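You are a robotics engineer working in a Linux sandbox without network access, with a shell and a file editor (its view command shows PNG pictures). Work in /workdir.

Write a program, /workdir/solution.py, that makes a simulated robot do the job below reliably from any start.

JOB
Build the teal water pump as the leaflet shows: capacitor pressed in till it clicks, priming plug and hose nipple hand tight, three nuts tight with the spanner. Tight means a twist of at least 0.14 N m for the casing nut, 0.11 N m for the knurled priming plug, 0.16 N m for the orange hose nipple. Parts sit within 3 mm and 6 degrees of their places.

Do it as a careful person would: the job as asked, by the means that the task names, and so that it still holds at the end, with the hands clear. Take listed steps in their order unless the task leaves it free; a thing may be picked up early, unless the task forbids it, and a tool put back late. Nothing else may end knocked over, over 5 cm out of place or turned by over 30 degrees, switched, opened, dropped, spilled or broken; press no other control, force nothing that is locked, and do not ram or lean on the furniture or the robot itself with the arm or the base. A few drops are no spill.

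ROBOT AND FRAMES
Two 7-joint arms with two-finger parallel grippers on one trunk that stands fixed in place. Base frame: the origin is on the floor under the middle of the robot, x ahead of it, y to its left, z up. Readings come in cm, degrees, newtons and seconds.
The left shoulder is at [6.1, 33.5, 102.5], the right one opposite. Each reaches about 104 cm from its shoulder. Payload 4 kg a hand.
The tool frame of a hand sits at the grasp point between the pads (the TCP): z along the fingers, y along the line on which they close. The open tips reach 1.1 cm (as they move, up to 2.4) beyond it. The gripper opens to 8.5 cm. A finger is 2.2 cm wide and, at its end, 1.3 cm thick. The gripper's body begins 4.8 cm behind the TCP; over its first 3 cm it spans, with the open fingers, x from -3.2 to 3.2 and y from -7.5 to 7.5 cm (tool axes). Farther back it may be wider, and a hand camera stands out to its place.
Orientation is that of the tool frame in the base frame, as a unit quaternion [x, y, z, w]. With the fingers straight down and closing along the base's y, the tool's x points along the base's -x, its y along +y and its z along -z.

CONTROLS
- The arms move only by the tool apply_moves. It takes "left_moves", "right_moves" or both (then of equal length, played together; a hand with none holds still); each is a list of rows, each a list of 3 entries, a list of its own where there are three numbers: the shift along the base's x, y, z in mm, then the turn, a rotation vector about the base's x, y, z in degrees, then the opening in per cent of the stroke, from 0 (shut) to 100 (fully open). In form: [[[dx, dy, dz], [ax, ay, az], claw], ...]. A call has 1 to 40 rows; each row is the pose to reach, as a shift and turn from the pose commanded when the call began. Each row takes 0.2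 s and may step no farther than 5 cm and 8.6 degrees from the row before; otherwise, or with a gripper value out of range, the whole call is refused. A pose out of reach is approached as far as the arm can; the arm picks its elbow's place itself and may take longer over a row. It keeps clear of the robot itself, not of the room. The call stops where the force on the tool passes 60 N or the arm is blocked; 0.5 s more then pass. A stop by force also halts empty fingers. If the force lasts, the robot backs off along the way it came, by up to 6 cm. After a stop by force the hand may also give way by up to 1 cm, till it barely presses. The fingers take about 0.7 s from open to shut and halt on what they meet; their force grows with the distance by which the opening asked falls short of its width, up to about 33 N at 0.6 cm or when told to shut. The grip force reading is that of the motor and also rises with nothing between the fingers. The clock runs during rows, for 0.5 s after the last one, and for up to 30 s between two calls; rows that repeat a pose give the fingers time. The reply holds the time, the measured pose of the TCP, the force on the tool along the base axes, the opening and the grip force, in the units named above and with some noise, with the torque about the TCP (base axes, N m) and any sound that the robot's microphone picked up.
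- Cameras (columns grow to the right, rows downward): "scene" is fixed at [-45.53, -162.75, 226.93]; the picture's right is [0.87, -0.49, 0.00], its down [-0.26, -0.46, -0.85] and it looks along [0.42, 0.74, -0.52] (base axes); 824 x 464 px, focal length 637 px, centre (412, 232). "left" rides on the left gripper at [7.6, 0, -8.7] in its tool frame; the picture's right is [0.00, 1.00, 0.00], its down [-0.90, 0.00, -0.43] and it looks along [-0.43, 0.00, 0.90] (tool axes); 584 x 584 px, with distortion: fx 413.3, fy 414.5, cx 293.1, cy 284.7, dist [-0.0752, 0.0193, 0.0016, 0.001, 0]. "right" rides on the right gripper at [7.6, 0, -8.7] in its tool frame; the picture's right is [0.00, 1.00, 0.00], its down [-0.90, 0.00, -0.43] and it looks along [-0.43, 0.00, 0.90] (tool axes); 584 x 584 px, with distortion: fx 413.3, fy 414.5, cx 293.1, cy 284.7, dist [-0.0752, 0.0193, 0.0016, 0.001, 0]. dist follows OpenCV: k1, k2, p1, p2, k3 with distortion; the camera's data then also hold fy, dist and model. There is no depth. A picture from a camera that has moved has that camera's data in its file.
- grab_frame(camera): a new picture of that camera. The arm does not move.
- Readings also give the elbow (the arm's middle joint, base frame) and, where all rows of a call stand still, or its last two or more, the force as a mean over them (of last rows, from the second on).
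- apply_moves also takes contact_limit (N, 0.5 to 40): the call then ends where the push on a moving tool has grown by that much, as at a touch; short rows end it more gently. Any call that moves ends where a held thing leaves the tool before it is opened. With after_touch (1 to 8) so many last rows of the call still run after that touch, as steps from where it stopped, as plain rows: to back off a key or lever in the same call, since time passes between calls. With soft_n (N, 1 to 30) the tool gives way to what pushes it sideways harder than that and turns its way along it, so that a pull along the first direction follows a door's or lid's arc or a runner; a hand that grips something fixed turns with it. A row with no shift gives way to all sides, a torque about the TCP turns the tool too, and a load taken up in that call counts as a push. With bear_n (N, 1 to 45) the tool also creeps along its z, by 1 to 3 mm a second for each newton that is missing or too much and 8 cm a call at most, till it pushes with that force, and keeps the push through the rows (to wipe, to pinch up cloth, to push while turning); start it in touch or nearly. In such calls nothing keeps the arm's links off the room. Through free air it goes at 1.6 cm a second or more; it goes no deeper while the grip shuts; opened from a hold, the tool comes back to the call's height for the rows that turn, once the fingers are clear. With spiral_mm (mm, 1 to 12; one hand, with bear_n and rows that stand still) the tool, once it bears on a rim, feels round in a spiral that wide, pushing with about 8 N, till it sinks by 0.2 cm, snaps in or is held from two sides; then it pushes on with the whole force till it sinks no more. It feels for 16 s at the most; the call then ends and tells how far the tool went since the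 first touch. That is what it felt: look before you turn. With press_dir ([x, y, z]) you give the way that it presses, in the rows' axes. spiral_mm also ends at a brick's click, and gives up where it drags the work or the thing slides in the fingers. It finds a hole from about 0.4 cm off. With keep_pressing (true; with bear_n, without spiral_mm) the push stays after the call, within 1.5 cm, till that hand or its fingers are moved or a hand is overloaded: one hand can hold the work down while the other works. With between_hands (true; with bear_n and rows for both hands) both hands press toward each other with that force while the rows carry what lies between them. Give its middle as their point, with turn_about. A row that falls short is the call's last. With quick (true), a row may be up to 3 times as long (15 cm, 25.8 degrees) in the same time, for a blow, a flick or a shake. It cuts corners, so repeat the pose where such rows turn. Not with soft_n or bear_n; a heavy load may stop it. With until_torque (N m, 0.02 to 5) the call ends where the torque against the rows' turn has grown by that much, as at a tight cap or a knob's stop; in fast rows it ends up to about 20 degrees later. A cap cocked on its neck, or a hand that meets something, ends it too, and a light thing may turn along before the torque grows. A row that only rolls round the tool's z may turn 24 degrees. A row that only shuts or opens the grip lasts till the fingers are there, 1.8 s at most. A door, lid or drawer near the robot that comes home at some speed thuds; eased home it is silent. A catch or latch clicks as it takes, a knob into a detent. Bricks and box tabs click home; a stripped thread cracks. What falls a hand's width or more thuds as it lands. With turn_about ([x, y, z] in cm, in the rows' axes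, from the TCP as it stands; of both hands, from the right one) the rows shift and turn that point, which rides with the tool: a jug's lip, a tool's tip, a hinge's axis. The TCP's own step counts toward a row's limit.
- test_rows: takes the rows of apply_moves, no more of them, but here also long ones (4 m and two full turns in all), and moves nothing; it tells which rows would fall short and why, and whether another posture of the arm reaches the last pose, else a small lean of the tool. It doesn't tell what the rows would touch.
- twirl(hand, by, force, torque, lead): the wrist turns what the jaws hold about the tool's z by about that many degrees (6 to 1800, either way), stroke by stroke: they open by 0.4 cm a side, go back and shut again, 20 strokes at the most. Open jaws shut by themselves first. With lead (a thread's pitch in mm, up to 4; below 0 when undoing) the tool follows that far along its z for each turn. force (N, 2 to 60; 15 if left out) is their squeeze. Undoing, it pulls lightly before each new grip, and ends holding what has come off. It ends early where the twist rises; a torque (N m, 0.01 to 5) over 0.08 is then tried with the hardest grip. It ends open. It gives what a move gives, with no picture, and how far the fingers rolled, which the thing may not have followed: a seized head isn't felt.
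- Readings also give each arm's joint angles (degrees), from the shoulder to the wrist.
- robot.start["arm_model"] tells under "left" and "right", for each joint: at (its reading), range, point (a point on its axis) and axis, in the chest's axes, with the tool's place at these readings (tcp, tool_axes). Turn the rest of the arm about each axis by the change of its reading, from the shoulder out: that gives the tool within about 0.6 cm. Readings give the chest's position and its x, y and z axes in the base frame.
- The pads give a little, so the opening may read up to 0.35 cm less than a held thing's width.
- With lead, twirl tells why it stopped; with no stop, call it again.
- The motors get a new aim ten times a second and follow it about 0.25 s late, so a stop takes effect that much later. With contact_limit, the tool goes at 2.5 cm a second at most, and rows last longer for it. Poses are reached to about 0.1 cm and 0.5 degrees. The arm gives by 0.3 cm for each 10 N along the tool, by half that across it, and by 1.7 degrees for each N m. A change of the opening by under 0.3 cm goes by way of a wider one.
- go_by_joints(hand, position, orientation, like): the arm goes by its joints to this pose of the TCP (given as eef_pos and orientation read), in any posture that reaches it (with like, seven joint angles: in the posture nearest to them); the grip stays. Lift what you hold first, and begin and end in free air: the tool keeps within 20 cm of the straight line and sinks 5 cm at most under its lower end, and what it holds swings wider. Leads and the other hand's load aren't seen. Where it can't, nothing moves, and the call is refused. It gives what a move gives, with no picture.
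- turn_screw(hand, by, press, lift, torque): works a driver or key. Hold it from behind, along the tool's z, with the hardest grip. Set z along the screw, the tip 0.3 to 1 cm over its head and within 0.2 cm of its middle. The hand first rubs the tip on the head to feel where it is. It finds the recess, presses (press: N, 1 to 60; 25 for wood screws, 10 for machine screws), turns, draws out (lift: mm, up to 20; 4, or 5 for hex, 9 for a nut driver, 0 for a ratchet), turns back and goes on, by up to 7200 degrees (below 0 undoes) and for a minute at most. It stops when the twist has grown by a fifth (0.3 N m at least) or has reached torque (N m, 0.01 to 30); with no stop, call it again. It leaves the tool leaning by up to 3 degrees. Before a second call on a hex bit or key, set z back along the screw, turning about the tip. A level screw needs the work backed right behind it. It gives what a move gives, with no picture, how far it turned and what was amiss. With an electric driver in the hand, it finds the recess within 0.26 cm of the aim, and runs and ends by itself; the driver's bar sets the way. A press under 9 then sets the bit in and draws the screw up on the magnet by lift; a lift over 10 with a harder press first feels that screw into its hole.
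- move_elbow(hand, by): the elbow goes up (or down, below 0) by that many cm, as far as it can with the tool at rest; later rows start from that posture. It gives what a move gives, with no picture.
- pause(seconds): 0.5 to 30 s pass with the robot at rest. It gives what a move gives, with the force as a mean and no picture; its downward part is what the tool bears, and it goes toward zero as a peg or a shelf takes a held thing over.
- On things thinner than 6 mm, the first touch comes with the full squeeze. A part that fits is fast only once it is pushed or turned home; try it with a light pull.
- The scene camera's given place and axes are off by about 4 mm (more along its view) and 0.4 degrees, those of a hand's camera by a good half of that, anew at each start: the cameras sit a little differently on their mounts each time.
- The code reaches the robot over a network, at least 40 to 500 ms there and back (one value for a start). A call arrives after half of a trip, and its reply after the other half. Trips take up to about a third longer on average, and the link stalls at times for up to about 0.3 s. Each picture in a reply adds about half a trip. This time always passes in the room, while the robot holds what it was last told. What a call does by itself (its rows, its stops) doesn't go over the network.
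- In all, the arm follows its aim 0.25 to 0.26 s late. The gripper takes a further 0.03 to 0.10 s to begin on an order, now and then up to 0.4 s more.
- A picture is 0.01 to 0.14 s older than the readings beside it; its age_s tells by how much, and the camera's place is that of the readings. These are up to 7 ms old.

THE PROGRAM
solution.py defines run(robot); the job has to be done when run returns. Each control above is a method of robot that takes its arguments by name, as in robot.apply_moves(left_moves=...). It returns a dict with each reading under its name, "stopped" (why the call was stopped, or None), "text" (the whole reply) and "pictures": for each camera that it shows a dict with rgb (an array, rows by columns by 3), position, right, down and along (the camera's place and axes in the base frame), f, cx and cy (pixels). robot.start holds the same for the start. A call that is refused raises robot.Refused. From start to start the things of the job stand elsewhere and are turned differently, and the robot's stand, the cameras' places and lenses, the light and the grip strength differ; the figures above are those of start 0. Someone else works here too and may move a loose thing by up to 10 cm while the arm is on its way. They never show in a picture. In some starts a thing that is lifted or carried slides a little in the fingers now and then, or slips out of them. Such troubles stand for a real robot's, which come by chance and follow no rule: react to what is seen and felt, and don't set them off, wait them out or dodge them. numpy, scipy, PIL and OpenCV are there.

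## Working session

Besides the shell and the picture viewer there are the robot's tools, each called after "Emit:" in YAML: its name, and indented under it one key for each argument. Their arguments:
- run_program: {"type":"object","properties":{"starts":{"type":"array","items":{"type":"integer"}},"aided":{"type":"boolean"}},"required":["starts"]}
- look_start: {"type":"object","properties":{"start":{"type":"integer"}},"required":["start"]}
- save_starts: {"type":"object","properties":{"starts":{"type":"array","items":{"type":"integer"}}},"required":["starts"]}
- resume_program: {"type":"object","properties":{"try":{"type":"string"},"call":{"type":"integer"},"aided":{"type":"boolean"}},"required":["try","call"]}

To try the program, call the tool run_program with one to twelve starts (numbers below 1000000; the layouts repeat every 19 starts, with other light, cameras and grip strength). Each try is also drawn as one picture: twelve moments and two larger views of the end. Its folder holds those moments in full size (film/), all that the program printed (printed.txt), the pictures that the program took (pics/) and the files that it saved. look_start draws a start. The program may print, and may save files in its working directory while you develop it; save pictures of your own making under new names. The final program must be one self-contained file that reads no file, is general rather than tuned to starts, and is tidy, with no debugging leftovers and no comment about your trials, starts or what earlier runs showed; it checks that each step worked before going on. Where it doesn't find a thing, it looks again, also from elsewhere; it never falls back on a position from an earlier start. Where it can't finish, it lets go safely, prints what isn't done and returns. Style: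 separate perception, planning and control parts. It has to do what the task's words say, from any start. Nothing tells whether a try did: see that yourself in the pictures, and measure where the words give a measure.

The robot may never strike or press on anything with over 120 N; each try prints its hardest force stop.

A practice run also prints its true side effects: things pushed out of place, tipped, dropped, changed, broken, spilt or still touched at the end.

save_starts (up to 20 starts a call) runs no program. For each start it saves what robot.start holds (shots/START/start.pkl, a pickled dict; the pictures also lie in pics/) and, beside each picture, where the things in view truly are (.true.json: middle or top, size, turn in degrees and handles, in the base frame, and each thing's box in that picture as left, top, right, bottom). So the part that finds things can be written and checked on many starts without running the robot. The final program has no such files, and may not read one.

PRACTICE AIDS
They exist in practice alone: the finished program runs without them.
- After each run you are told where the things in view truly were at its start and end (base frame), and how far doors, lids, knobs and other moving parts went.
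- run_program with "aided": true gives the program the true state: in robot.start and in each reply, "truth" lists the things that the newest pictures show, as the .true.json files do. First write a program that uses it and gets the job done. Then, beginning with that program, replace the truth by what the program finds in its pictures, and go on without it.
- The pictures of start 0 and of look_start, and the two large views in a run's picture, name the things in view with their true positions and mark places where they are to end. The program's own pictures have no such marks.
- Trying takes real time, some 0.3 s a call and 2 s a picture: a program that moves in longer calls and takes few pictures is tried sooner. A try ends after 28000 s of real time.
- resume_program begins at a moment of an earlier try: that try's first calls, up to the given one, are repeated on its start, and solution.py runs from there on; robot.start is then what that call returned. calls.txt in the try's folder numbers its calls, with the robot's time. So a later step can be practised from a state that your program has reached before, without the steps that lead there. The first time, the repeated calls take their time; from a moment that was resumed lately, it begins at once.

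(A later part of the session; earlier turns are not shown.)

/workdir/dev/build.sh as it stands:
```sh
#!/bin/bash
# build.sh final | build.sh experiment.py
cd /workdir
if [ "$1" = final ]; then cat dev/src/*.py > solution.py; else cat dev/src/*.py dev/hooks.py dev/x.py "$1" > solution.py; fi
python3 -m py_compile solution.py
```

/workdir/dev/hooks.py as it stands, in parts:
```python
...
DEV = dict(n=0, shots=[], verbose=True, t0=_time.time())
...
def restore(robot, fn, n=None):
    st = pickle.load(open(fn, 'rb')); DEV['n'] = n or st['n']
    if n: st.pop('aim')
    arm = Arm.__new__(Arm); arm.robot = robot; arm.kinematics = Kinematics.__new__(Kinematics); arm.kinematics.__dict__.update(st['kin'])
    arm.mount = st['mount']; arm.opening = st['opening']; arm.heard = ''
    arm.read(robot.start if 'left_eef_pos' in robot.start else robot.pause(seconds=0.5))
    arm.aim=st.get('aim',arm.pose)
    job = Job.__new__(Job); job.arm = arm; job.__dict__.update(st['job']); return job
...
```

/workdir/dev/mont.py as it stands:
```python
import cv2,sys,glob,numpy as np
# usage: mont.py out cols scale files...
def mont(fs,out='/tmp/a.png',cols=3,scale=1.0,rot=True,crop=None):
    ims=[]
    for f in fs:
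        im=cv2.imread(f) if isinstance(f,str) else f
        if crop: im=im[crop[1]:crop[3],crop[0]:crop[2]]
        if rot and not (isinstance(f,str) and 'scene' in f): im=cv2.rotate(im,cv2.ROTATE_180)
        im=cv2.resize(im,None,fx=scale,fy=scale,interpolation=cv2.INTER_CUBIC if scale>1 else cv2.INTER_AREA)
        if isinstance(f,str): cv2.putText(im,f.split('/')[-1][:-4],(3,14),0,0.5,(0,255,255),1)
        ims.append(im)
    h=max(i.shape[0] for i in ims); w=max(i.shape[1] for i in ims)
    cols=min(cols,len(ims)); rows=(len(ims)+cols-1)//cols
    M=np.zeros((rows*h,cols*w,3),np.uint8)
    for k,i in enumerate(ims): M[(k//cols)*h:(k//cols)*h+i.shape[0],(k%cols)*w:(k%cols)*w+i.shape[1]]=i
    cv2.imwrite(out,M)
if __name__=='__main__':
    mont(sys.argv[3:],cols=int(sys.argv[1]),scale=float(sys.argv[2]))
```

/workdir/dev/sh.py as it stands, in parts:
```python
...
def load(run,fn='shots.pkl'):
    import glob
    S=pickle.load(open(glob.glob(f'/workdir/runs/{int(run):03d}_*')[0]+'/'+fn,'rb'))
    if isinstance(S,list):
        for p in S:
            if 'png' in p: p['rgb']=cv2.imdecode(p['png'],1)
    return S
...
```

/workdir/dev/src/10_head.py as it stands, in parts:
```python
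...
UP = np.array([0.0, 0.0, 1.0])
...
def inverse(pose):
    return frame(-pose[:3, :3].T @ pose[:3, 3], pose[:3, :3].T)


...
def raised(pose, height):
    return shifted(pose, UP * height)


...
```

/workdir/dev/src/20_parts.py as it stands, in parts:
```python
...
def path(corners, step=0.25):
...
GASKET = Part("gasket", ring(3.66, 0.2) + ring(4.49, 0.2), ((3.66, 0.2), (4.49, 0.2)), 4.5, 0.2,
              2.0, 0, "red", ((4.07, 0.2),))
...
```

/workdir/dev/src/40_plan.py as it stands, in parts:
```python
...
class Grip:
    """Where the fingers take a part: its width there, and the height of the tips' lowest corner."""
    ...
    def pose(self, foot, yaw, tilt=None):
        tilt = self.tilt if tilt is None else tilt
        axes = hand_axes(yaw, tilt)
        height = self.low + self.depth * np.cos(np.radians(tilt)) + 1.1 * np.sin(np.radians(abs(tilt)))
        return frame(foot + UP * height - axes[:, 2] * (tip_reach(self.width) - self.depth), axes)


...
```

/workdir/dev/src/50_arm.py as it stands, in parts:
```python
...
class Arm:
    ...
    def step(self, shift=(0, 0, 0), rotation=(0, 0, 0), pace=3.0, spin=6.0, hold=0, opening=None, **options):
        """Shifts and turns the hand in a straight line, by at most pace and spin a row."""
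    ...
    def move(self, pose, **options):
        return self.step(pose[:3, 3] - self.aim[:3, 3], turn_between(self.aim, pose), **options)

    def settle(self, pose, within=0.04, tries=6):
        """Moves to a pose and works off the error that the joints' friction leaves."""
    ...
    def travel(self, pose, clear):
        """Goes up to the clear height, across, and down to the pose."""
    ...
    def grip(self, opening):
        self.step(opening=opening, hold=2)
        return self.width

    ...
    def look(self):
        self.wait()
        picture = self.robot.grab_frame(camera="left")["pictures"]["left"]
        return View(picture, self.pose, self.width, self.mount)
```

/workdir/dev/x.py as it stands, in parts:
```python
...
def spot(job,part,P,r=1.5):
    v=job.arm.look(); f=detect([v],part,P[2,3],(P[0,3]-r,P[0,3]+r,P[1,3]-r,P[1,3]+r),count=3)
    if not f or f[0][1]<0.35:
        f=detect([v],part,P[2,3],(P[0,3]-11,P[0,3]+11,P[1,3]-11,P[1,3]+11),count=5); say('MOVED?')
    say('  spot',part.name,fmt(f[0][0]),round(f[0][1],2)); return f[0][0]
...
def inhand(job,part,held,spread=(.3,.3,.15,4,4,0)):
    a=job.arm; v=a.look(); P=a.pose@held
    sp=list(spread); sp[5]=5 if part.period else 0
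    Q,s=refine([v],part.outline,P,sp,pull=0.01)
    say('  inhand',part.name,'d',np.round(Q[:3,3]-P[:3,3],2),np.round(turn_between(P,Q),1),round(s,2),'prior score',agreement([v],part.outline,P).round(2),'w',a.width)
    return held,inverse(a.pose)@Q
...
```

```bash
cd /workdir; cat dev/src/40_plan.py dev/src/50_arm.py dev/src/60_job.py
```

```text
# ======================================================================================
# Planning
# ======================================================================================

CAMERA_AT = np.array([7.6, 0.0, -8.7])
CAMERA_LOOK = unit([-0.43, 0.0, 0.903])
LEVEL_TILT = 25.5           # at this lean of the hand its camera looks straight down
WRIST_BACK = 30.95
WRIST_REACH = 72.3


def view_pose(target, distance, yaw=0.0, tilt=LEVEL_TILT):
    """The hand's pose from which its camera looks at a point."""
    axes = hand_axes(yaw, tilt)
    return frame(target - axes @ (distance * CAMERA_LOOK + CAMERA_AT), axes)


@dataclass
class Grip:
    """Where the fingers take a part: its width there, and the height of the tips' lowest corner."""
    width: float
    low: float
    tilt: float = 0.0
    depth: float = 0.4      # how far behind the tips the pads cross the part's axis
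    spare: float = 1.6      # how much wider the fingers open

    def pose(self, foot, yaw, tilt=None):
        tilt = self.tilt if tilt is None else tilt
        axes = hand_axes(yaw, tilt)
        height = self.low + self.depth * np.cos(np.radians(tilt)) + 1.1 * np.sin(np.radians(abs(tilt)))
        return frame(foot + UP * height - axes[:, 2] * (tip_reach(self.width) - self.depth), axes)


GRIPS = {
    "cup": Grip(3.68, 3.9, 20, 0.95, 2.3),
    "capacitor": Grip(3.0, 3.1, 25, 1.1),
    "rotor": Grip(1.2, 9.4, 28, 1.6, 2.0),
    "bearing": Grip(3.2, 0.15),
    "end shield": Grip(4.1, 2.13),
    "gasket": Grip(0.85, -0.15, spare=0.8),
    "shaft seal": Grip(2.4, 0.3),
    "impeller": Grip(5.8, 0.08, spare=1.4),
    "casing": Grip(3.5, 4.55, 22, 0.55),
    "nut": Grip(1.3, 0.1, spare=1.0),
    "priming plug": Grip(2.2, 1.05),
    "hose nipple": Grip(3.3, 1.2),
    "spanner": Grip(1.15, -0.1),
}


def between(start, end, share):
    rotation = Rotation.from_rotvec(turn_between(start, end) * share, degrees=True).as_matrix()
    return frame(start[:3, 3] + share * (end[:3, 3] - start[:3, 3]), rotation @ start[:3, :3])


class Kinematics:
    """The arm's chain of joints, to choose postures with the elbow up and inboard."""

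    def __init__(self, model, chest):
        self.rest, self.range = np.array(model["at"]), np.array(model["range"])
        self.points, self.axes = np.array(model["point"]) + chest, unit(model["axis"])
        self.tool = frame(np.array(model["tcp"]) + chest, np.array(model["tool_axes"]).T)
        self.shoulder = self.points[1]

    def forward(self, angles):
        rotations = Rotation.from_rotvec(self.axes * (angles - self.rest)[:, None], degrees=True).as_matrix()
        link, points, axes = np.eye(4), [], []
        for point, axis, rotation in zip(self.points, self.axes, rotations):
            points.append(place(link, point))
            axes.append(link[:3, :3] @ axis)
            link = link @ frame(point - rotation @ point, rotation)
        return link @ self.tool, np.array(points), np.array(axes)

    def solve(self, pose, swivel):
        angles = np.array([0, 45, swivel, 60, 0, 60, np.clip(-yaw_of(pose), -165, 165)], float)
        free = [0, 1, 3, 4, 5, 6]
        for _ in range(80):
            tool, points, axes = self.forward(angles)
            miss = np.r_[pose[:3, 3] - tool[:3, 3], 30 * np.radians(turn_between(tool, pose))]
            if np.abs(miss).max() < 0.05:
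                return angles, points[3]
            jacobian = np.c_[np.cross(axes, tool[:3, 3] - points), 30 * axes].T[:, free]
            step = np.degrees(np.linalg.solve(jacobian.T @ jacobian + 2 * np.eye(6), jacobian.T @ miss))
            angles[free] += step * min(1, 20 / np.abs(step).max())
            angles = np.clip(angles, self.range[:, 0] + 2, self.range[:, 1] - 2)
        return None, None

    def posture(self, pose):
        for swivel in range(10, 70, 10):
            angles, elbow = self.solve(pose, swivel)
            if angles is not None and elbow[1] < self.shoulder[1] + 2.5:
                return angles
        return None

    def stretch(self, pose):
        return float(np.linalg.norm(place(pose, [0, 0, -WRIST_BACK]) - self.shoulder))

    def reaches(self, pose):
        return self.stretch(pose) < WRIST_REACH

    def heading(self, point):
        return bearing_of(point - self.shoulder)

    def within_reach(self, pose):
        """The pose, drawn toward the shoulder on its level as far as needed."""
        while not self.reaches(pose):
            pose = shifted(pose, polar(-0.2, self.heading(pose[:3, 3])))
        return pose


# ======================================================================================
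# Control
# ======================================================================================

STROKE = 8.5


class Arm:
    """The left arm, moved by absolute poses."""

    def __init__(self, robot):
        self.robot = robot
        self.kinematics = Kinematics(robot.start["arm_model"]["left"],
                                     np.array(robot.start["chest position"]))
        self.mount = np.eye(4)
        self.opening = STROKE
        self.heard = ""
        self.read(robot.start)
        self.aim = self.pose

    def read(self, reply):
        self.reply = reply
        self.pose = frame(reply["left_eef_pos"], Rotation.from_quat(reply["left_orientation"]).as_matrix())
        self.width = reply["left_width"]
        self.force = np.array(reply["left_force"])
        self.torque = np.array(reply["left_wrist_torque"])
        self.stopped = reply["stopped"]
        self.heard += reply["text"]
        return self.stopped

    def call(self, control, **arguments):
        stopped = self.read(getattr(self.robot, control)(**arguments))
        if control != "pause":
            self.aim = self.pose
        return stopped

    def play(self, steps, **options):
        """Runs rows given as (shift, turn, opening) from the commanded pose."""
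        rows = [[[float(v) for v in np.multiply(shift, 10)], [float(v) for v in rotation],
                 float(np.clip(100 * opening / STROKE, 0, 100))] for shift, rotation, opening in steps]
        shift, rotation, self.opening = steps[-1]
        goal = frame(self.aim[:3, 3] + shift,
                     Rotation.from_rotvec(rotation, degrees=True).as_matrix() @ self.aim[:3, :3])
        stopped = self.call("apply_moves", left_moves=rows, **options)
        slack = 0.17 + 0.03 * np.linalg.norm(self.force)
        if (not stopped and np.linalg.norm(goal[:3, 3] - self.pose[:3, 3]) < slack
                and np.linalg.norm(turn_between(goal, self.pose)) < 1.0):
            self.aim = goal
        return stopped

    def step(self, shift=(0, 0, 0), rotation=(0, 0, 0), pace=3.0, spin=6.0, hold=0, opening=None, **options):
        """Shifts and turns the hand in a straight line, by at most pace and spin a row."""
        shift, rotation = np.array(shift, float), np.array(rotation, float)
        opening = self.opening if opening is None else opening
        count = int(np.ceil(max(np.linalg.norm(shift) / pace, np.linalg.norm(rotation) / spin, 1e-6)))
        count = min(count, 40 - hold)
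        shares = [min(1, (k + 1) / count) for k in range(count + hold)]
        return self.play([(shift * s, rotation * s, opening) for s in shares], **options)

    def move(self, pose, **options):
        return self.step(pose[:3, 3] - self.aim[:3, 3], turn_between(self.aim, pose), **options)

    def settle(self, pose, within=0.04, tries=6):
        """Moves to a pose and works off the error that the joints' friction leaves."""
        self.move(pose, pace=1.5, hold=3)
        for _ in range(tries):
            miss, twist = pose[:3, 3] - self.pose[:3, 3], turn_between(self.pose, pose)
            if self.stopped or (np.linalg.norm(miss * [1, 1, 0.5]) < within and np.linalg.norm(twist) < 0.4):
                break
            self.step(0.6 * miss, twist if np.linalg.norm(twist) > 0.3 else 0 * twist, hold=3)

    def swing(self, pose):
        """Goes to a pose in free air by the joints, which also renews the posture."""
        angles = self.kinematics.posture(pose)
        if angles is None:
            raise Failed("a place is out of the arm's reach")
        self.call("go_by_joints", hand="left", position=pose[:3, 3].tolist(),
                  orientation=Rotation.from_matrix(pose[:3, :3]).as_quat().tolist(), like=angles.tolist())
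        if not self.stopped:
            self.aim = pose

    def travel(self, pose, clear):
        """Goes up to the clear height, across, and down to the pose."""
        def aloft(at):
            return self.kinematics.within_reach(raised(at, max(0.0, clear - at[2, 3])))

        if self.pose[2, 3] < clear - 0.5:
            self.move(aloft(self.pose))
        self.swing(aloft(pose))
        if np.linalg.norm(self.pose[:3, 3] - pose[:3, 3]) > 0.3:
            self.move(pose)

    def grip(self, opening):
        self.step(opening=opening, hold=2)
        return self.width

    def wait(self, seconds=0.5):
        self.call("pause", seconds=seconds)

    def look(self):
        self.wait()
        picture = self.robot.grab_frame(camera="left")["pictures"]["left"]
        return View(picture, self.pose, self.width, self.mount)


# ======================================================================================
# The job
# ======================================================================================

BENCH_GUESS = 74.0
WORK_AREA = (46.0, 91.0, -4.0, 61.0)
LOOSE = (HOUSING, CASING, SHIELD, GASKET, IMPELLER, ROTOR, SPANNER, BEARING, NIPPLE, CAPACITOR, SEAL, PLUG)


class Job:
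    def __init__(self, robot):
        self.arm = Arm(robot)
        self.bench = BENCH_GUESS
        self.where = {}

    def survey(self):
        arm = self.arm
        arm.call("go_by_joints", hand="right", position=[37, -35, 108], orientation=[0, 1, 0, 0])
        views = []
        for x, y, distance, yaw, tilt in ((54, 42, 36, 0, 25), (70, 44, 36, 0, 25), (76, 32, 34, 0, 55),
                                          (66, 30, 37, 60, 15), (60, 30, 37, 0, 0), (66, 24, 37, -65, 15),
                                          (68, 14, 36, 0, 25), (52, 14, 32, 0, 25)):
            arm.swing(arm.kinematics.within_reach(view_pose(np.array([x, y, self.bench]), distance, yaw, tilt)))
            views.append(arm.look())
        arm.mount = calibrate(views)
        for view in views:
            view.correct(arm.mount)
        level = [views[k] for k in (0, 1, 6, 7)]
        taken = []
        for part in LOOSE:
            found = detect(level, part, self.bench + part.rest, WORK_AREA, taken, rise=0.3)
            say(part.name, ' | '.join(fmt(p) + f' s{s:.2f}' for p, s in found[:2]))
            self.where[part.name] = found[0][0]
            taken.append((found[0][0], part.radius))
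        found = detect(level, NUT, self.bench + NUT.rest, WORK_AREA, taken, rise=0.3)
        say('nut', ' | '.join(fmt(p) + f' s{s:.2f}' for p, s in found[:4]))
        self.nuts = [p for p, s in found[:3]]
```

```bash
cd /workdir; cat dev/hooks.py dev/x.py dev/e.py dev/lg.sh dev/sh.py dev/pt.py
```

```text
# ---------------------------------------------------------------- dev hooks
import pickle, time as _time, os as _os, traceback as _tb
DEV = dict(n=0, shots=[], verbose=True, t0=_time.time())
def fmt(p): return f"({p[0,3]:.2f},{p[1,3]:.2f},{p[2,3]:.2f}) y{yaw_of(p):.1f} l{lean_of(p):.1f}"
_LOG=open('log.txt','w')
def log(*a):
    print(*a,file=_LOG,flush=True)
def say(*a):
    print(*a); log(*a)
class Spy:
    def __init__(s, robot): s.r = robot; s.start = robot.start; s.Refused = robot.Refused
    def __getattr__(s, name):
        f = getattr(s.r, name)
        def g(**kw):
            r = f(**kw); DEV['n'] += 1
            if name == 'grab_frame':
                p = dict(r['pictures'][kw['camera']]); l = DEV['last']
                p.update(tcp=l['left_eef_pos'], quat=l['left_orientation'], width=l['left_width'], tag=str(DEV['n']), truth=r.get('truth'))
                p['png']=cv2.imencode('.jpg',p.pop('rgb'),[1,97])[1]
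                DEV['shots'].append(p); log(f"#{DEV['n']} picture {len(DEV['shots'])-1}")
                if DEV.get('truth') and r.get('truth'): log('   T', '; '.join(f"{t['name'].split()[-1]} {t['centre']} y{t.get('yaw')} t{t.get('tilt')}" for t in (r['truth']['things'] if isinstance(r['truth'],dict) else r['truth']) if any(k in t['name'] for k in DEV['truth'])))
            elif 'left_eef_pos' in r:
                DEV['last'] = r
                if name=='pause' and not DEV.get('pauses'): return r
                extra = ' | '.join(l for l in r['text'].split('\n') if not l.startswith(('t:', 'left_', 'right_', 'chest', 'left joints', 'truth','stops so far','hardest')))
                R = Rotation.from_quat(r['left_orientation']).as_matrix()
                o = {k: v for k, v in kw.items() if k not in ('left_moves', 'position', 'orientation', 'like', 'hand')}
                last=kw['left_moves'][-1] if 'left_moves' in kw else None
                cmd=f"[{len(kw['left_moves'])}] {np.round(last[0],1).tolist()} r{np.linalg.norm(last[1]):.1f} c{last[2]:.0f}" if last else ''
                log(f"#{DEV['n']} {name[:5]} {cmd} {o or ''} t{r['t']} -> {r['left_eef_pos']} y{bearing_of(R[:,0]):.1f} l{np.degrees(np.arccos(np.clip(-R[2,2],-1,1))):.1f} F{r['left_force']} T{r['left_wrist_torque']} w{r['left_width']} g{r['left_grip_force']} q3,4={r['left_joint angles'][2]:.0f},{r['left_joint angles'][3]:.0f} {extra}".replace(', ',','))
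            return r
        return g
def _state(job):
    a=job.arm
    return dict(job={k:v for k,v in job.__dict__.items() if k not in ('arm','views')}, kin=a.kinematics.__dict__, mount=a.mount, opening=a.opening, aim=a.aim, n=DEV['n'])
def checkpoint(job, name):
    pickle.dump(_state(job), open(f'ck_{name}.pkl', 'wb')); say(f"CHECKPOINT {name} call {DEV['n']} t{DEV['last']['t']} real {_time.time()-DEV['t0']:.0f}")
def restore(robot, fn, n=None):
    st = pickle.load(open(fn, 'rb')); DEV['n'] = n or st['n']
    if n: st.pop('aim')
    arm = Arm.__new__(Arm); arm.robot = robot; arm.kinematics = Kinematics.__new__(Kinematics); arm.kinematics.__dict__.update(st['kin'])
    arm.mount = st['mount']; arm.opening = st['opening']; arm.heard = ''
    arm.read(robot.start if 'left_eef_pos' in robot.start else robot.pause(seconds=0.5))
    arm.aim=st.get('aim',arm.pose)
    job = Job.__new__(Job); job.arm = arm; job.__dict__.update(st['job']); return job
def dev_run(robot, body):
    spy = Spy(robot); DEV['last'] = robot.start
    try: body(spy)
    except Exception: say(_tb.format_exc())
    finally:
        pickle.dump(DEV['shots'], open('shots.pkl', 'wb')); say('real', round(_time.time()-DEV['t0']), 'calls', DEV['n'])
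def rel(t): return f"p{np.round(t[:3,3],2)} r{np.round(turn_between(np.eye(4),t),1)}"
def spot(job,part,P,r=1.5):
    v=job.arm.look(); f=detect([v],part,P[2,3],(P[0,3]-r,P[0,3]+r,P[1,3]-r,P[1,3]+r),count=3)
    if not f or f[0][1]<0.35:
        f=detect([v],part,P[2,3],(P[0,3]-11,P[0,3]+11,P[1,3]-11,P[1,3]+11),count=5); say('MOVED?')
    say('  spot',part.name,fmt(f[0][0]),round(f[0][1],2)); return f[0][0]
def pick(job,part,yaw,clear=95,off=(0,0,0),lift=5,P=None,tilt=None):
    a=job.arm; G=GRIPS[part.name]; P=job.where[part.name] if P is None else P
    gp=lambda P: G.pose(P[:3,3]+off,yaw(P) if callable(yaw) else yaw,tilt)
    a.travel(raised(gp(P),4+max(0,part.height-G.low)),clear); a.grip(min(8.5,G.width+G.spare))
    for k in range(3):
        Q=spot(job,part,P); d=gap(P,Q); P=Q
        if d<0.5: break
        a.move(raised(gp(P),4+max(0,part.height-G.low)))
    a.move(raised(gp(P),1),pace=1.5); a.settle(gp(P),0.06); a.grip(0)
    held=inverse(a.pose)@P
    a.step(UP*lift,pace=1.0)
    return inhand(job,part,held)
def inhand(job,part,held,spread=(.3,.3,.15,4,4,0)):
    a=job.arm; v=a.look(); P=a.pose@held
    sp=list(spread); sp[5]=5 if part.period else 0
    Q,s=refine([v],part.outline,P,sp,pull=0.01)
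    say('  inhand',part.name,'d',np.round(Q[:3,3]-P[:3,3],2),np.round(turn_between(P,Q),1),round(s,2),'prior score',agreement([v],part.outline,P).round(2),'w',a.width)
    return held,inverse(a.pose)@Q
def pump(job,outline,v=None):
    v=v or job.arm.look(); H,s=refine([v],outline,job.where['housing'],(.4,.4,0,0,0,3)); say('  pump',fmt(H),round(s,2)); job.where['housing']=H; return H
def drag(job,x,y,yaw,clear=95,outline=HOUSING.outline):
    a=job.arm; H=job.where['housing']; G=GRIPS['cup']; gp=lambda H:G.pose(place(H,CUP*[1,1,0]),yaw_of(H))
    a.travel(gp(H)@frame((0,0,-7)),clear); a.grip(G.width+G.spare); H=pump(job,outline)
    a.move(gp(H),pace=1.5); a.grip(0); T=upright((x,y,H[2,3]),yaw)
    a.move(gp(T),pace=0.5,spin=3,hold=2); a.grip(G.width+G.spare); a.move(a.aim@frame((0,0,-7))); job.where['housing']=T; return pump(job,outline)
def lower(job,dz,limit=8,pace=0.12):
    a=job.arm; z0=a.pose[2,3]; a.step(-UP*dz,pace=pace,contact_limit=limit); say(f'  lowered {z0-a.pose[2,3]:.2f} of {dz:.2f} F{a.force}',(a.stopped or '')[:40]); return a.stopped
def run(robot): dev_run(robot, body)
def shaft(job,H,v=None,z=3.0):
    v=v or job.arm.look(); P,s=refine([v],SHAFT_END,H@frame(UP*z),(.3,.3,0,0,0,15)); say('  shaft',fmt(inverse(H)@P),round(s,2)); return P
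RIM=HOUSING_RIM+STUDS
def over(job,part,held,z,outline,clear=96,off=(0,0,0),yaw=0):
    a=job.arm; H=job.where['housing']; T=H@upright(UP*z+off,yaw)@inverse(held)
    L=turned(shifted(T,(-7,0,2)),-15,T[:3,3]+(-7,0,2),(0,1,0)) if lean_of(T)>170 else shifted(T,(-5,0,2))
    a.travel(L,clear); v=a.look(); H=pump(job,outline,v)
    P=a.pose@held; Q,s=refine([v],part.outline,P,(.3,.3,.1,2,2,4 if part.period else 0),pull=0.01); h2=inverse(a.pose)@Q
    say('  inhand',part.name,rel(inverse(held)@h2),round(s,2))
    return H,h2
def down(job,H,h,*dzs):
    a=job.arm
    for dz in dzs:
        lower(job,dz,6); say('   ',fmt(inverse(H)@a.pose@h))
        if a.stopped: break
    lower(job,0.8,12,0.06); say('   ',fmt(inverse(H)@a.pose@h))
def seat(job,part,H,z,v=None):
    v=v or job.arm.look(); P,s=refine([v],part.outline,H@frame(UP*z),(.3,.3,.5,2,2,2 if part.period else 0),pull=0.005); say('  seat',part.name,fmt(inverse(H)@P),round(s,2))
def overview(job):
    a=job.arm; a.travel(view_pose(job.where['housing'][:3,3]+UP*13,19),96); return a.look()
def body(robot):
    job=restore(robot,'/workdir/runs/009_start0/ck_rotor.pkl'); a=job.arm; B=74.03
    DEV['truth']=['bearing','shield','gasket','seal']
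    held,h2=pick(job,BEARING,0,clear=95)
    H,h2=over(job,BEARING,held,17.5,RIM)
    a.move(H@frame(UP*17.5)@inverse(h2)); a.settle(H@frame(UP*16.7)@inverse(h2))
    down(job,H,h2,3,4)
    a.grip(4.0); a.step(UP*8); v=overview(job); H=pump(job,RIM,v); seat(job,BEARING,H,11.2,v)
    checkpoint(job,'bearing')
    held,h2=pick(job,SHIELD,yaw_of,clear=96,lift=4)
    H,h2=over(job,SHIELD,held,17.2,RIM)
    a.move(H@frame(UP*17.2)@inverse(h2));a.settle(H@frame(UP*16.6)@inverse(h2))
    down(job,H,h2,3.5,4)
    a.grip(5.0); a.step(UP*7);  v=overview(job); H=pump(job,STUDS,v); seat(job,SHIELD,H,10.5,v)
    checkpoint(job,'shield')
    held,h2=pick(job,GASKET,90,clear=96,lift=3,off=(-4.07,0,0))
    checkpoint(job,'gasket_up')
#!/bin/bash
# lg.sh [pattern_from] : show last run's log
d=$(ls -d /workdir/runs/* | tail -1); echo $d
sed -n "/${1:-.}/,\$p" $d/log.txt | sed 's/stopped in row/row/g; s/(left hand)//g; s/the commanded pose is now the measured one/CMD=MEAS/g' | cut -c1-${2:-330}
import pickle,sys,cv2,numpy as np
sys.path.insert(0,'/workdir/dev')
from mont import mont
def load(run,fn='shots.pkl'):
    import glob
    S=pickle.load(open(glob.glob(f'/workdir/runs/{int(run):03d}_*')[0]+'/'+fn,'rb'))
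    if isinstance(S,list):
        for p in S:
            if 'png' in p: p['rgb']=cv2.imdecode(p['png'],1)
    return S
if __name__=='__main__':
    S=load(sys.argv[1]); cols=int(sys.argv[2]); sc=float(sys.argv[3])
    idx=[int(i) for i in sys.argv[4].split(',')] if len(sys.argv)>4 else range(len(S))
    crop=[int(i) for i in sys.argv[5].split(',')] if len(sys.argv)>5 else None
    ims=[]
    for i in idx:
        im=cv2.cvtColor(S[i]['rgb'],cv2.COLOR_RGB2BGR).copy()
        if crop: im=im[crop[1]:crop[3],crop[0]:crop[2]].copy()
        cv2.putText(im,f"{i} {S[i]['tag']}",(3,14),0,0.5,(0,255,255),1); ims.append(im)
    mont(ims,cols=cols,scale=sc,rot=False)
# load the program's modules for offline use
import glob,sys,pickle,time
sys.path.insert(0,'/workdir/dev')
from mont import mont
from sh import load
exec(''.join(open(f).read() for f in sorted(glob.glob('/workdir/dev/src/*.py'))))
def mkview(p,mount=np.eye(4)): 
    v=View(p,frame(p['tcp'],Rotation.from_quat(p['quat']).as_matrix()),p['width'],mount); v.tag=p.get('tag'); v.truth=p.get('truth'); return v
def overlay(v,items,scale=2,crop=None,mask=False):
    im=cv2.cvtColor(v.rgb,cv2.COLOR_RGB2BGR).copy()
    if mask: im[cv2.morphologyEx(v.clear,cv2.MORPH_GRADIENT,np.ones((2,2)))>0]=(255,0,255)
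    im=cv2.resize(im,None,fx=scale,fy=scale,interpolation=cv2.INTER_CUBIC); allp=[]
    for o,pose in items:
        P,_=o.seen_from(place(inverse(pose),v.eye)); uv=(v.project(place(pose,P))+.5)*scale-.5; allp.append(uv)
        for u in uv: cv2.circle(im,tuple(np.round(u*4).astype(int)),4,(0,255,0),-1,cv2.LINE_AA,2)
    if crop:
        c=(np.vstack(allp).min(0)+np.vstack(allp).max(0))/2; im=cv2.getRectSubPix(im,(crop,crop),(float(int(c[0])),float(int(c[1]))))
    return im
def fmt(p): return f"({p[0,3]:.2f},{p[1,3]:.2f},{p[2,3]:.2f}) yaw {yaw_of(p):.1f} lean {lean_of(p):.1f}"
```

```bash
cd /workdir; ls runs runs/010*; dev/lg.sh "CHECKPOINT shield"; python3 - <<'E'
import sys; sys.path.insert(0,'dev')
from sh import load
S=load(10); print(len(S),[p['tag'] for p in S])
E
```

```text
runs:
002_start0
003_start0
004_start0
005_start0
006_start0
007_start0
008_start0
009_start0
010_start0

runs/010_start0:
calls.txt
ck_bearing.pkl
ck_gasket_up.pkl
ck_shield.pkl
film
film.png
log.txt
pics
printed.txt
shots.pkl
solution.py
/workdir/runs/010_start0
CHECKPOINT shield call 168 t275.1 real 100
#169 apply [1] [-1.0,-0.5,10.7] r0.2 c59  t276.4 -> [70.44,30.16,96.03] y-0.1 l25.4 F[0.0,-0.3,-1.2] T[0.03,0.01,-0.03] w5.04 g0.0 q3,4=10,83 
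#170 go_by   t280.0 -> [54.23,52.11,96.03] y89.8 l0.1 F[0.0,0.3,0.0] T[0.02,-0.03,-0.02] w5.04 g0.1 q3,4=31,79 
#171 apply [5] [0.0,0.0,-133.2] r0.0 c59  t281.5 -> [54.01,52.05,82.76] y89.8 l0.3 F[0.4,0.5,0.4] T[-0.01,0.0,0.0] w5.04 g0.1 q3,4=27,90 
#172 apply [3] [0.0,0.0,0.0] r0.0 c19  t283.1 -> [54.01,52.04,82.78] y89.8 l0.1 F[0.0,0.2,-0.3] T[0.01,-0.02,0.0] w1.66 g0.1 q3,4=27,90 
#174 picture 8
   T bearing [73.7, 30.3, 85.7] y-96.0 t0; shield [74.7, 30.3, 86.1] y-91.0 t0; gasket [58.3, 52.1, 76.1] y-96.0 t0; seal [56.8, 37.0, 75.7] y-96.0 t0
  spot gasket (58.32,52.16,76.03) y0.0 l0.0 0.81
#175 apply [3] [2.4,1.1,-34.3] r0.4 c19  t285.6 -> [54.42,52.16,79.14] y90.3 l0.3 F[-0.5,0.1,-1.1] T[-0.01,0.0,0.02] w1.66 g0.1 q3,4=26,91 
#176 apply [4] [-1.7,0.0,-8.1] r0.4 c19  t287.0 -> [54.24,52.16,78.47] y89.8 l0.3 F[0.8,-0.3,0.4] T[0.01,0.01,0.03] w1.66 g0.0 q3,4=25,91 
#177 apply [4] [0.0,0.0,-0.8] r0.3 c19  t288.4 -> [54.25,52.17,78.38] y89.8 l0.1 F[0.1,0.0,0.1] T[0.02,0.01,0.0] w1.66 g0.0 q3,4=25,91 
#178 apply [3] [0.0,0.0,0.0] r0.0 c0  t289.7 -> [54.31,52.2,78.55] y89.8 l0.1 F[0.7,0.2,3.1] T[0.03,-0.01,0.01] w0.0 g22.4 q3,4=25,91 
#179 apply [3] [0.0,0.0,30.0] r0.0 c0  t290.8 -> [54.32,52.13,79.72] y89.8 l0.1 F[0.4,-0.5,0.8] T[0.0,-0.01,0.04] w0.0 g26.6 q3,4=25,90 row 3 : the held thing left the tool; CMD=MEAS
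#181 picture 9
   T bearing [73.7, 30.3, 85.7] y-96.0 t0; shield [74.7, 30.3, 86.1] y-91.0 t0; gasket [58.0, 52.3, 76.1] y-93.0 t0
  inhand gasket d [0.06 0.03 0.04] [ 0.5  2.1 -0. ] 0.14 prior score [0.09] w 0.0
CHECKPOINT gasket_up call 181 t291.9 real 113
real 113 calls 181
10 ['108', '116', '120', '134', '140', '147', '151', '168', '174', '181']
```

View /workdir/start0/pics/000_scene.png

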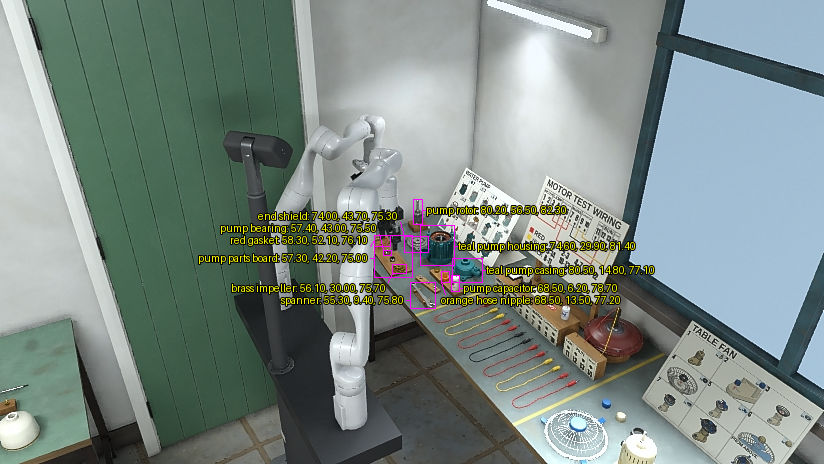

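```bash
cd /workdir; python3 dev/sh.py 10 2 1.3 8,9
```

```text
(no output)
```

View /tmp/a.png

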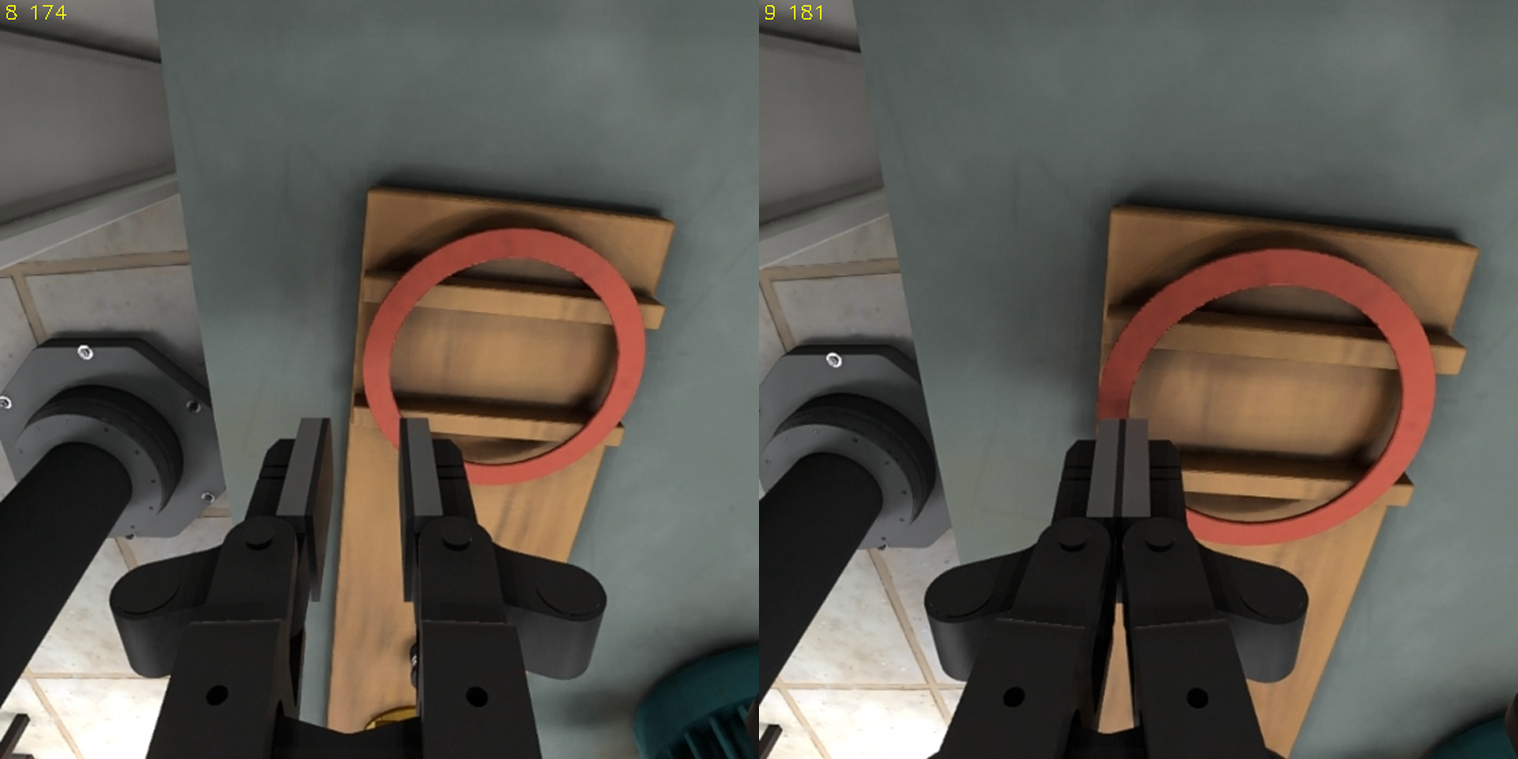

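```bash
cd /workdir; cat > dev/e.py <<'E'
def body(robot):
    job=restore(robot,'/workdir/runs/010_start0/ck_shield.pkl'); a=job.arm; B=74.03
    DEV['truth']=['gasket']
    P=job.where['gasket']
    for low in (-0.55,):
        G=Grip(0.85,low,spare=0.8); gp=lambda P: G.pose(P[:3,3]+(-4.0,0,0),90)
        a.travel(raised(gp(P),4),96); a.grip(1.7); P=spot(job,GASKET,P)
        a.move(raised(gp(P),1),pace=1.5); a.settle(gp(P),0.06); a.look()
        for w in (1.2,0.85,0.5,0): 
            a.grip(w)
        a.look(); held=inverse(a.pose)@P
        a.step(UP*3,pace=1); inhand(job,GASKET,held,(.3,.3,.4,8,8,0))
        a.step(-UP*3,pace=1); a.grip(1.7); a.step(UP*4)
    P=spot(job,GASKET,P)
    G=Grip(4.5,-0.3); gp=lambda P: G.pose(P[:3,3],90)
    a.move(raised(gp(P),4)); a.grip(3.6); P=spot(job,GASKET,P)
    a.move(raised(gp(P),1),pace=1.5); a.settle(gp(P),0.06); a.look()
    for w in (4.2,4.6,5.0,5.4):
        a.grip(w)
    a.look(); held=inverse(a.pose)@P
    a.step(UP*3,pace=1); inhand(job,GASKET,held,(.3,.3,.4,8,8,0))
E
dev/build.sh dev/e.py
```

```text
(no output)
```

Emit:
resume_program:
  try: "010_start0"
  call: 168
  aided: true

```text
start 0: the program ran to its end; ended at 329 s after 50 calls; force stops 0; side effects: pm gasket is still touched; picture: runs/011_start0/film.png
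truly, at the start (base frame, cm): teal pump housing middle [74.6, 29.9, 81.4], turned -90.0 degrees; pump rotor middle [80.2, 56.5, 82.3], turned -95.0 degrees; pump bearing middle [57.4, 43.0, 75.5], turned -96.0 degrees; end shield middle [74.0, 43.7, 75.3], turned -87.0 degrees; red gasket middle [58.3, 52.1, 76.1], turned -96.0 degrees; shaft seal middle [56.8, 37.0, 75.7], turned -96.0 degrees; brass impeller middle [56.1, 30.0, 75.7], turned -96.0 degrees; teal pump casing middle [80.5, 14.8, 77.1], turned -101.0 degrees; pump capacitor middle [68.5, 6.2, 78.7], turned -90.0 degrees; casing nut middle [60.9, 19.8, 75.5], turned -82.0 degrees; casing nut middle [61.5, 15.3, 75.5], turned -82.0 degrees; casing nut middle [62.1, 10.8, 75.5], turned -82.0 degrees; knurled priming plug middle [68.5, 19.9, 76.1], turned -90.0 degrees; orange hose nipple middle [68.5, 13.5, 77.2], turned -90.0 degrees; pump parts board middle [57.3, 42.2, 75.0], turned -96.0 degrees; spanner middle [55.3, 9.4, 75.8], turned -92.0 degrees
truly, at the end (base frame, cm): teal pump housing middle [72.3, 30.3, 81.4], turned -90.0 degrees; red gasket middle [58.3, 52.1, 79.2], turned -95.0 degrees; shaft seal middle [56.8, 37.0, 75.7], turned -96.0 degrees; brass impeller middle [56.1, 30.0, 75.7], turned -96.0 degrees; teal pump casing middle [80.5, 14.8, 77.1], turned -101.0 degrees; pump parts board middle [57.3, 42.2, 75.0], turned -96.0 degrees; rotor rest middle [80.0, 56.4, 75.3], turned -95.0 degrees; fittings holder middle [68.5, 12.7, 74.9], turned -90.0 degrees; black test lead middle [62.4, -29.2, 74.2]; spanner middle [55.3, 9.4, 75.8], turned -92.0 degrees; leaflet middle [98.8, 32.6, 87.2], turned -89.0 degrees; red test lead middle [62.4, -21.2, 74.2]
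  spot gasket (58.33,52.16,76.03) y0.0 l0.0 0.79
  inhand gasket d [0.01 0.05 0.02] [ 0.1 -0.1  0. ] 0.72 prior score [0.51] w 0.99
  spot gasket (58.32,52.17,76.03) y0.0 l0.0 0.79
  spot gasket (58.31,52.15,76.03) y0.0 l0.0 0.79
  inhand gasket d [0.07 0.04 0.07] [-0.3  0.1  0. ] 0.66 prior score [0.34] w 5.42
real 135 calls 218
```

```bash
cd /workdir; dev/lg.sh
```

```text
/workdir/runs/011_start0
#169 apply [1] [-1.0,-0.4,10.7] r0.3 c59  t275.7 -> [70.46,30.23,96.01] y-0.1 l25.3 F[0.4,0.5,0.0] T[-0.02,0.02,0.0] w5.04 g0.0 q3,4=9,83 
#170 go_by   t279.3 -> [54.26,52.12,96.01] y90.0 l0.0 F[-0.3,0.6,-0.1] T[-0.02,0.01,-0.02] w5.04 g0.0 q3,4=31,79 
#171 apply [5] [0.0,0.0,-140.7] r0.0 c59  t280.9 -> [54.17,52.1,82.1] y89.8 l0.2 F[-1.0,-0.5,1.1] T[0.02,-0.03,0.02] w5.04 g0.2 q3,4=26,90 
#172 apply [3] [0.0,0.0,0.0] r0.0 c20  t282.4 -> [54.14,52.1,82.08] y89.8 l0.2 F[0.4,0.2,0.1] T[0.02,0.01,0.02] w1.77 g0.1 q3,4=26,90 
#174 picture 0
   T gasket [58.3, 52.1, 76.1] y-96.0 t0
  spot gasket (58.33,52.16,76.03) y0.0 l0.0 0.79
#175 apply [3] [1.9,0.6,-31.5] r0.2 c20  t285.1 -> [54.45,52.19,78.71] y89.8 l0.1 F[0.2,0.4,0.1] T[-0.02,-0.01,0.01] w1.77 g0.0 q3,4=25,90 
#176 apply [4] [-1.2,-0.3,-7.8] r0.2 c20  t286.4 -> [54.29,52.14,78.08] y90.4 l0.2 F[-0.5,-0.3,-0.1] T[0.02,0.0,0.02] w1.77 g0.2 q3,4=25,91 
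#177 apply [4] [0.2,0.1,-0.9] r0.4 c20  t287.8 -> [54.39,52.14,77.94] y89.8 l0.6 F[0.3,0.0,0.0] T[0.03,-0.03,0.0] w1.77 g0.1 q3,4=24,92 
#178 apply [4] [-0.4,0.1,-0.0] r0.6 c20  t289.2 -> [54.36,52.06,77.91] y89.8 l0.2 F[0.6,-0.1,-0.1] T[-0.01,0.03,0.02] w1.77 g0.1 q3,4=25,91 
#179 apply [4] [-0.2,0.6,0.1] r0.0 c20  t290.5 -> [54.26,52.13,77.93] y89.8 l0.0 F[-0.3,0.4,0.6] T[0.01,0.01,-0.01] w1.77 g0.1 q3,4=25,91 
#180 apply [4] [0.4,0.2,0.0] r0.0 c20  t291.9 -> [54.31,52.19,77.92] y89.8 l0.2 F[-0.1,-0.3,0.9] T[0.01,0.0,0.01] w1.77 g0.1 q3,4=25,91 
#182 picture 1
   T gasket [58.3, 52.1, 76.1] y-96.0 t0
#183 apply [3] [0.0,0.0,0.0] r0.0 c14  t294.4 -> [54.31,52.19,77.93] y89.8 l0.2 F[1.0,0.0,0.1] T[0.01,-0.02,0.0] w1.24 g0.1 q3,4=25,91 
#184 apply [3] [0.0,0.0,0.0] r0.0 c10  t295.9 -> [54.31,52.19,77.93] y89.8 l0.2 F[-0.2,1.0,-0.7] T[0.01,0.01,-0.01] w0.99 g33.1 q3,4=25,91 
#185 apply [3] [0.0,0.0,0.0] r0.0 c6  t297.1 -> [54.31,52.19,77.93] y89.8 l0.2 F[0.1,-1.3,-0.1] T[-0.01,0.0,-0.02] w0.99 g20.2 q3,4=25,91 
#186 apply [3] [0.0,0.0,0.0] r0.0 c0  t298.3 -> [54.31,52.19,77.93] y89.8 l0.2 F[0.6,0.0,0.1] T[0.0,0.02,-0.01] w0.99 g33.0 q3,4=25,91 
#188 picture 2
   T gasket [58.3, 52.2, 76.1] y-95.0 t0
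#189 apply [3] [0.0,0.0,30.0] r0.0 c0  t300.6 -> [54.28,52.19,80.96] y89.8 l0.0 F[-0.3,-0.1,-0.4] T[0.01,0.01,-0.02] w0.99 g32.7 q3,4=26,90 
#191 picture 3
   T gasket [58.2, 52.2, 79.0] y-95.0 t0
  inhand gasket d [0.01 0.05 0.02] [ 0.1 -0.1  0. ] 0.72 prior score [0.51] w 0.99
#192 apply [3] [-0.0,-0.0,-30.0] r0.0 c0  t303.1 -> [54.33,52.16,77.95] y90.0 l0.0 F[-0.1,0.5,2.2] T[0.03,-0.04,-0.05] w0.99 g32.4 q3,4=25,91 
#193 apply [3] [0.0,0.0,0.0] r0.0 c20  t304.5 -> [54.32,52.15,77.82] y90.0 l0.0 F[0.4,0.4,-0.5] T[0.0,0.0,0.02] w1.64 g0.1 q3,4=25,91 
#194 apply [2] [0.0,0.0,40.0] r0.0 c20  t305.5 -> [54.28,52.21,81.94] y90.0 l0.2 F[-0.2,0.5,0.5] T[0.01,0.01,-0.02] w1.67 g0.1 q3,4=26,90 
#196 picture 4
   T gasket [58.3, 52.1, 76.1] y-95.0 t0
  spot gasket (58.32,52.17,76.03) y0.0 l0.0 0.79
#197 apply [2] [39.9,-1.0,0.7] r0.5 c20  t307.7 -> [58.42,52.12,82.04] y90.5 l0.2 F[0.4,0.1,-0.1] T[-0.03,0.01,-0.01] w1.67 g0.0 q3,4=26,80 
#198 apply [3] [0.0,0.0,0.0] r0.0 c42  t309.1 -> [58.4,52.12,82.01] y90.5 l0.2 F[0.2,-0.4,0.0] T[0.03,0.02,0.04] w3.62 g0.1 q3,4=26,80 
#200 picture 5
   T gasket [58.3, 52.1, 76.1] y-95.0 t0
  spot gasket (58.31,52.15,76.03) y0.0 l0.0 0.79
#201 apply [3] [-0.1,-0.2,-30.0] r0.0 c42  t311.6 -> [58.24,52.08,79.0] y90.5 l0.2 F[0.1,-0.2,-0.1] T[-0.01,0.02,-0.01] w3.71 g0.0 q3,4=26,82 
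#202 apply [4] [0.0,0.0,-10.0] r0.0 c42  t313.0 -> [58.33,52.08,78.04] y90.5 l0.2 F[0.1,-0.4,-0.2] T[-0.02,0.01,0.04] w3.71 g0.1 q3,4=25,82 
#203 apply [4] [-0.1,0.4,-0.7] r0.5 c42  t314.4 -> [58.33,52.05,77.92] y90.0 l0.7 F[0.1,-0.2,-0.6] T[0.0,0.04,-0.03] w3.71 g0.0 q3,4=25,83 
#204 apply [4] [-0.1,0.6,0.0] r0.7 c42  t315.7 -> [58.29,52.22,77.95] y90.0 l0.2 F[-0.1,-0.3,0.4] T[-0.03,-0.02,0.0] w3.64 g0.0 q3,4=25,82 
#205 apply [4] [0.1,-0.4,-0.1] r0.0 c42  t317.1 -> [58.3,52.22,77.96] y90.0 l0.2 F[0.1,-0.2,0.6] T[-0.02,0.02,0.0] w3.64 g0.0 q3,4=25,82 
#206 apply [4] [0.1,-0.4,-0.2] r0.0 c42  t318.4 -> [58.28,52.09,77.92] y90.0 l0.2 F[0.2,-0.9,0.0] T[-0.02,-0.02,0.0] w3.7 g0.0 q3,4=25,82 
#207 apply [4] [0.2,0.4,0.0] r0.0 c42  t319.8 -> [58.35,52.18,77.91] y90.0 l0.2 F[0.0,0.3,0.5] T[0.0,-0.02,0.01] w3.66 g0.2 q3,4=25,82 
#209 picture 6
   T gasket [58.3, 52.1, 76.1] y-95.0 t0
#210 apply [3] [0.0,0.0,0.0] r0.0 c49  t322.3 -> [58.35,52.18,77.92] y90.0 l0.2 F[0.1,-0.1,0.7] T[0.01,-0.01,0.0] w4.25 g0.0 q3,4=25,82 
#211 apply [3] [0.0,0.0,0.0] r0.0 c54  t323.5 -> [58.35,52.18,77.92] y90.0 l0.2 F[-0.4,0.3,0.7] T[0.01,0.01,0.0] w4.61 g0.1 q3,4=25,82 
#212 apply [3] [0.0,0.0,0.0] r0.0 c59  t324.8 -> [58.35,52.18,77.92] y90.0 l0.2 F[-0.9,1.2,0.4] T[0.04,0.0,-0.04] w5.0 g0.0 q3,4=25,82 
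#213 apply [3] [0.0,0.0,0.0] r0.0 c64  t326.0 -> [58.35,52.18,77.92] y90.0 l0.2 F[0.3,0.5,-0.1] T[-0.03,0.01,-0.03] w5.42 g0.0 q3,4=25,82 
#215 picture 7
   T gasket [58.4, 52.2, 76.2] y-95.0 t0
#216 apply [3] [0.0,0.0,30.0] r0.0 c64  t328.3 -> [58.34,52.15,81.02] y90.0 l0.0 F[-0.3,0.1,0.3] T[0.02,0.04,-0.01] w5.42 g0.1 q3,4=26,81 
#218 picture 8
   T gasket [58.3, 52.1, 79.2] y-95.0 t0
  inhand gasket d [0.07 0.04 0.07] [-0.3  0.1  0. ] 0.66 prior score [0.34] w 5.42
real 135 calls 218
```

```bash
cd /workdir; python3 dev/sh.py 11 2 1.2 2,3,7,8
```

```text
(no output)
```

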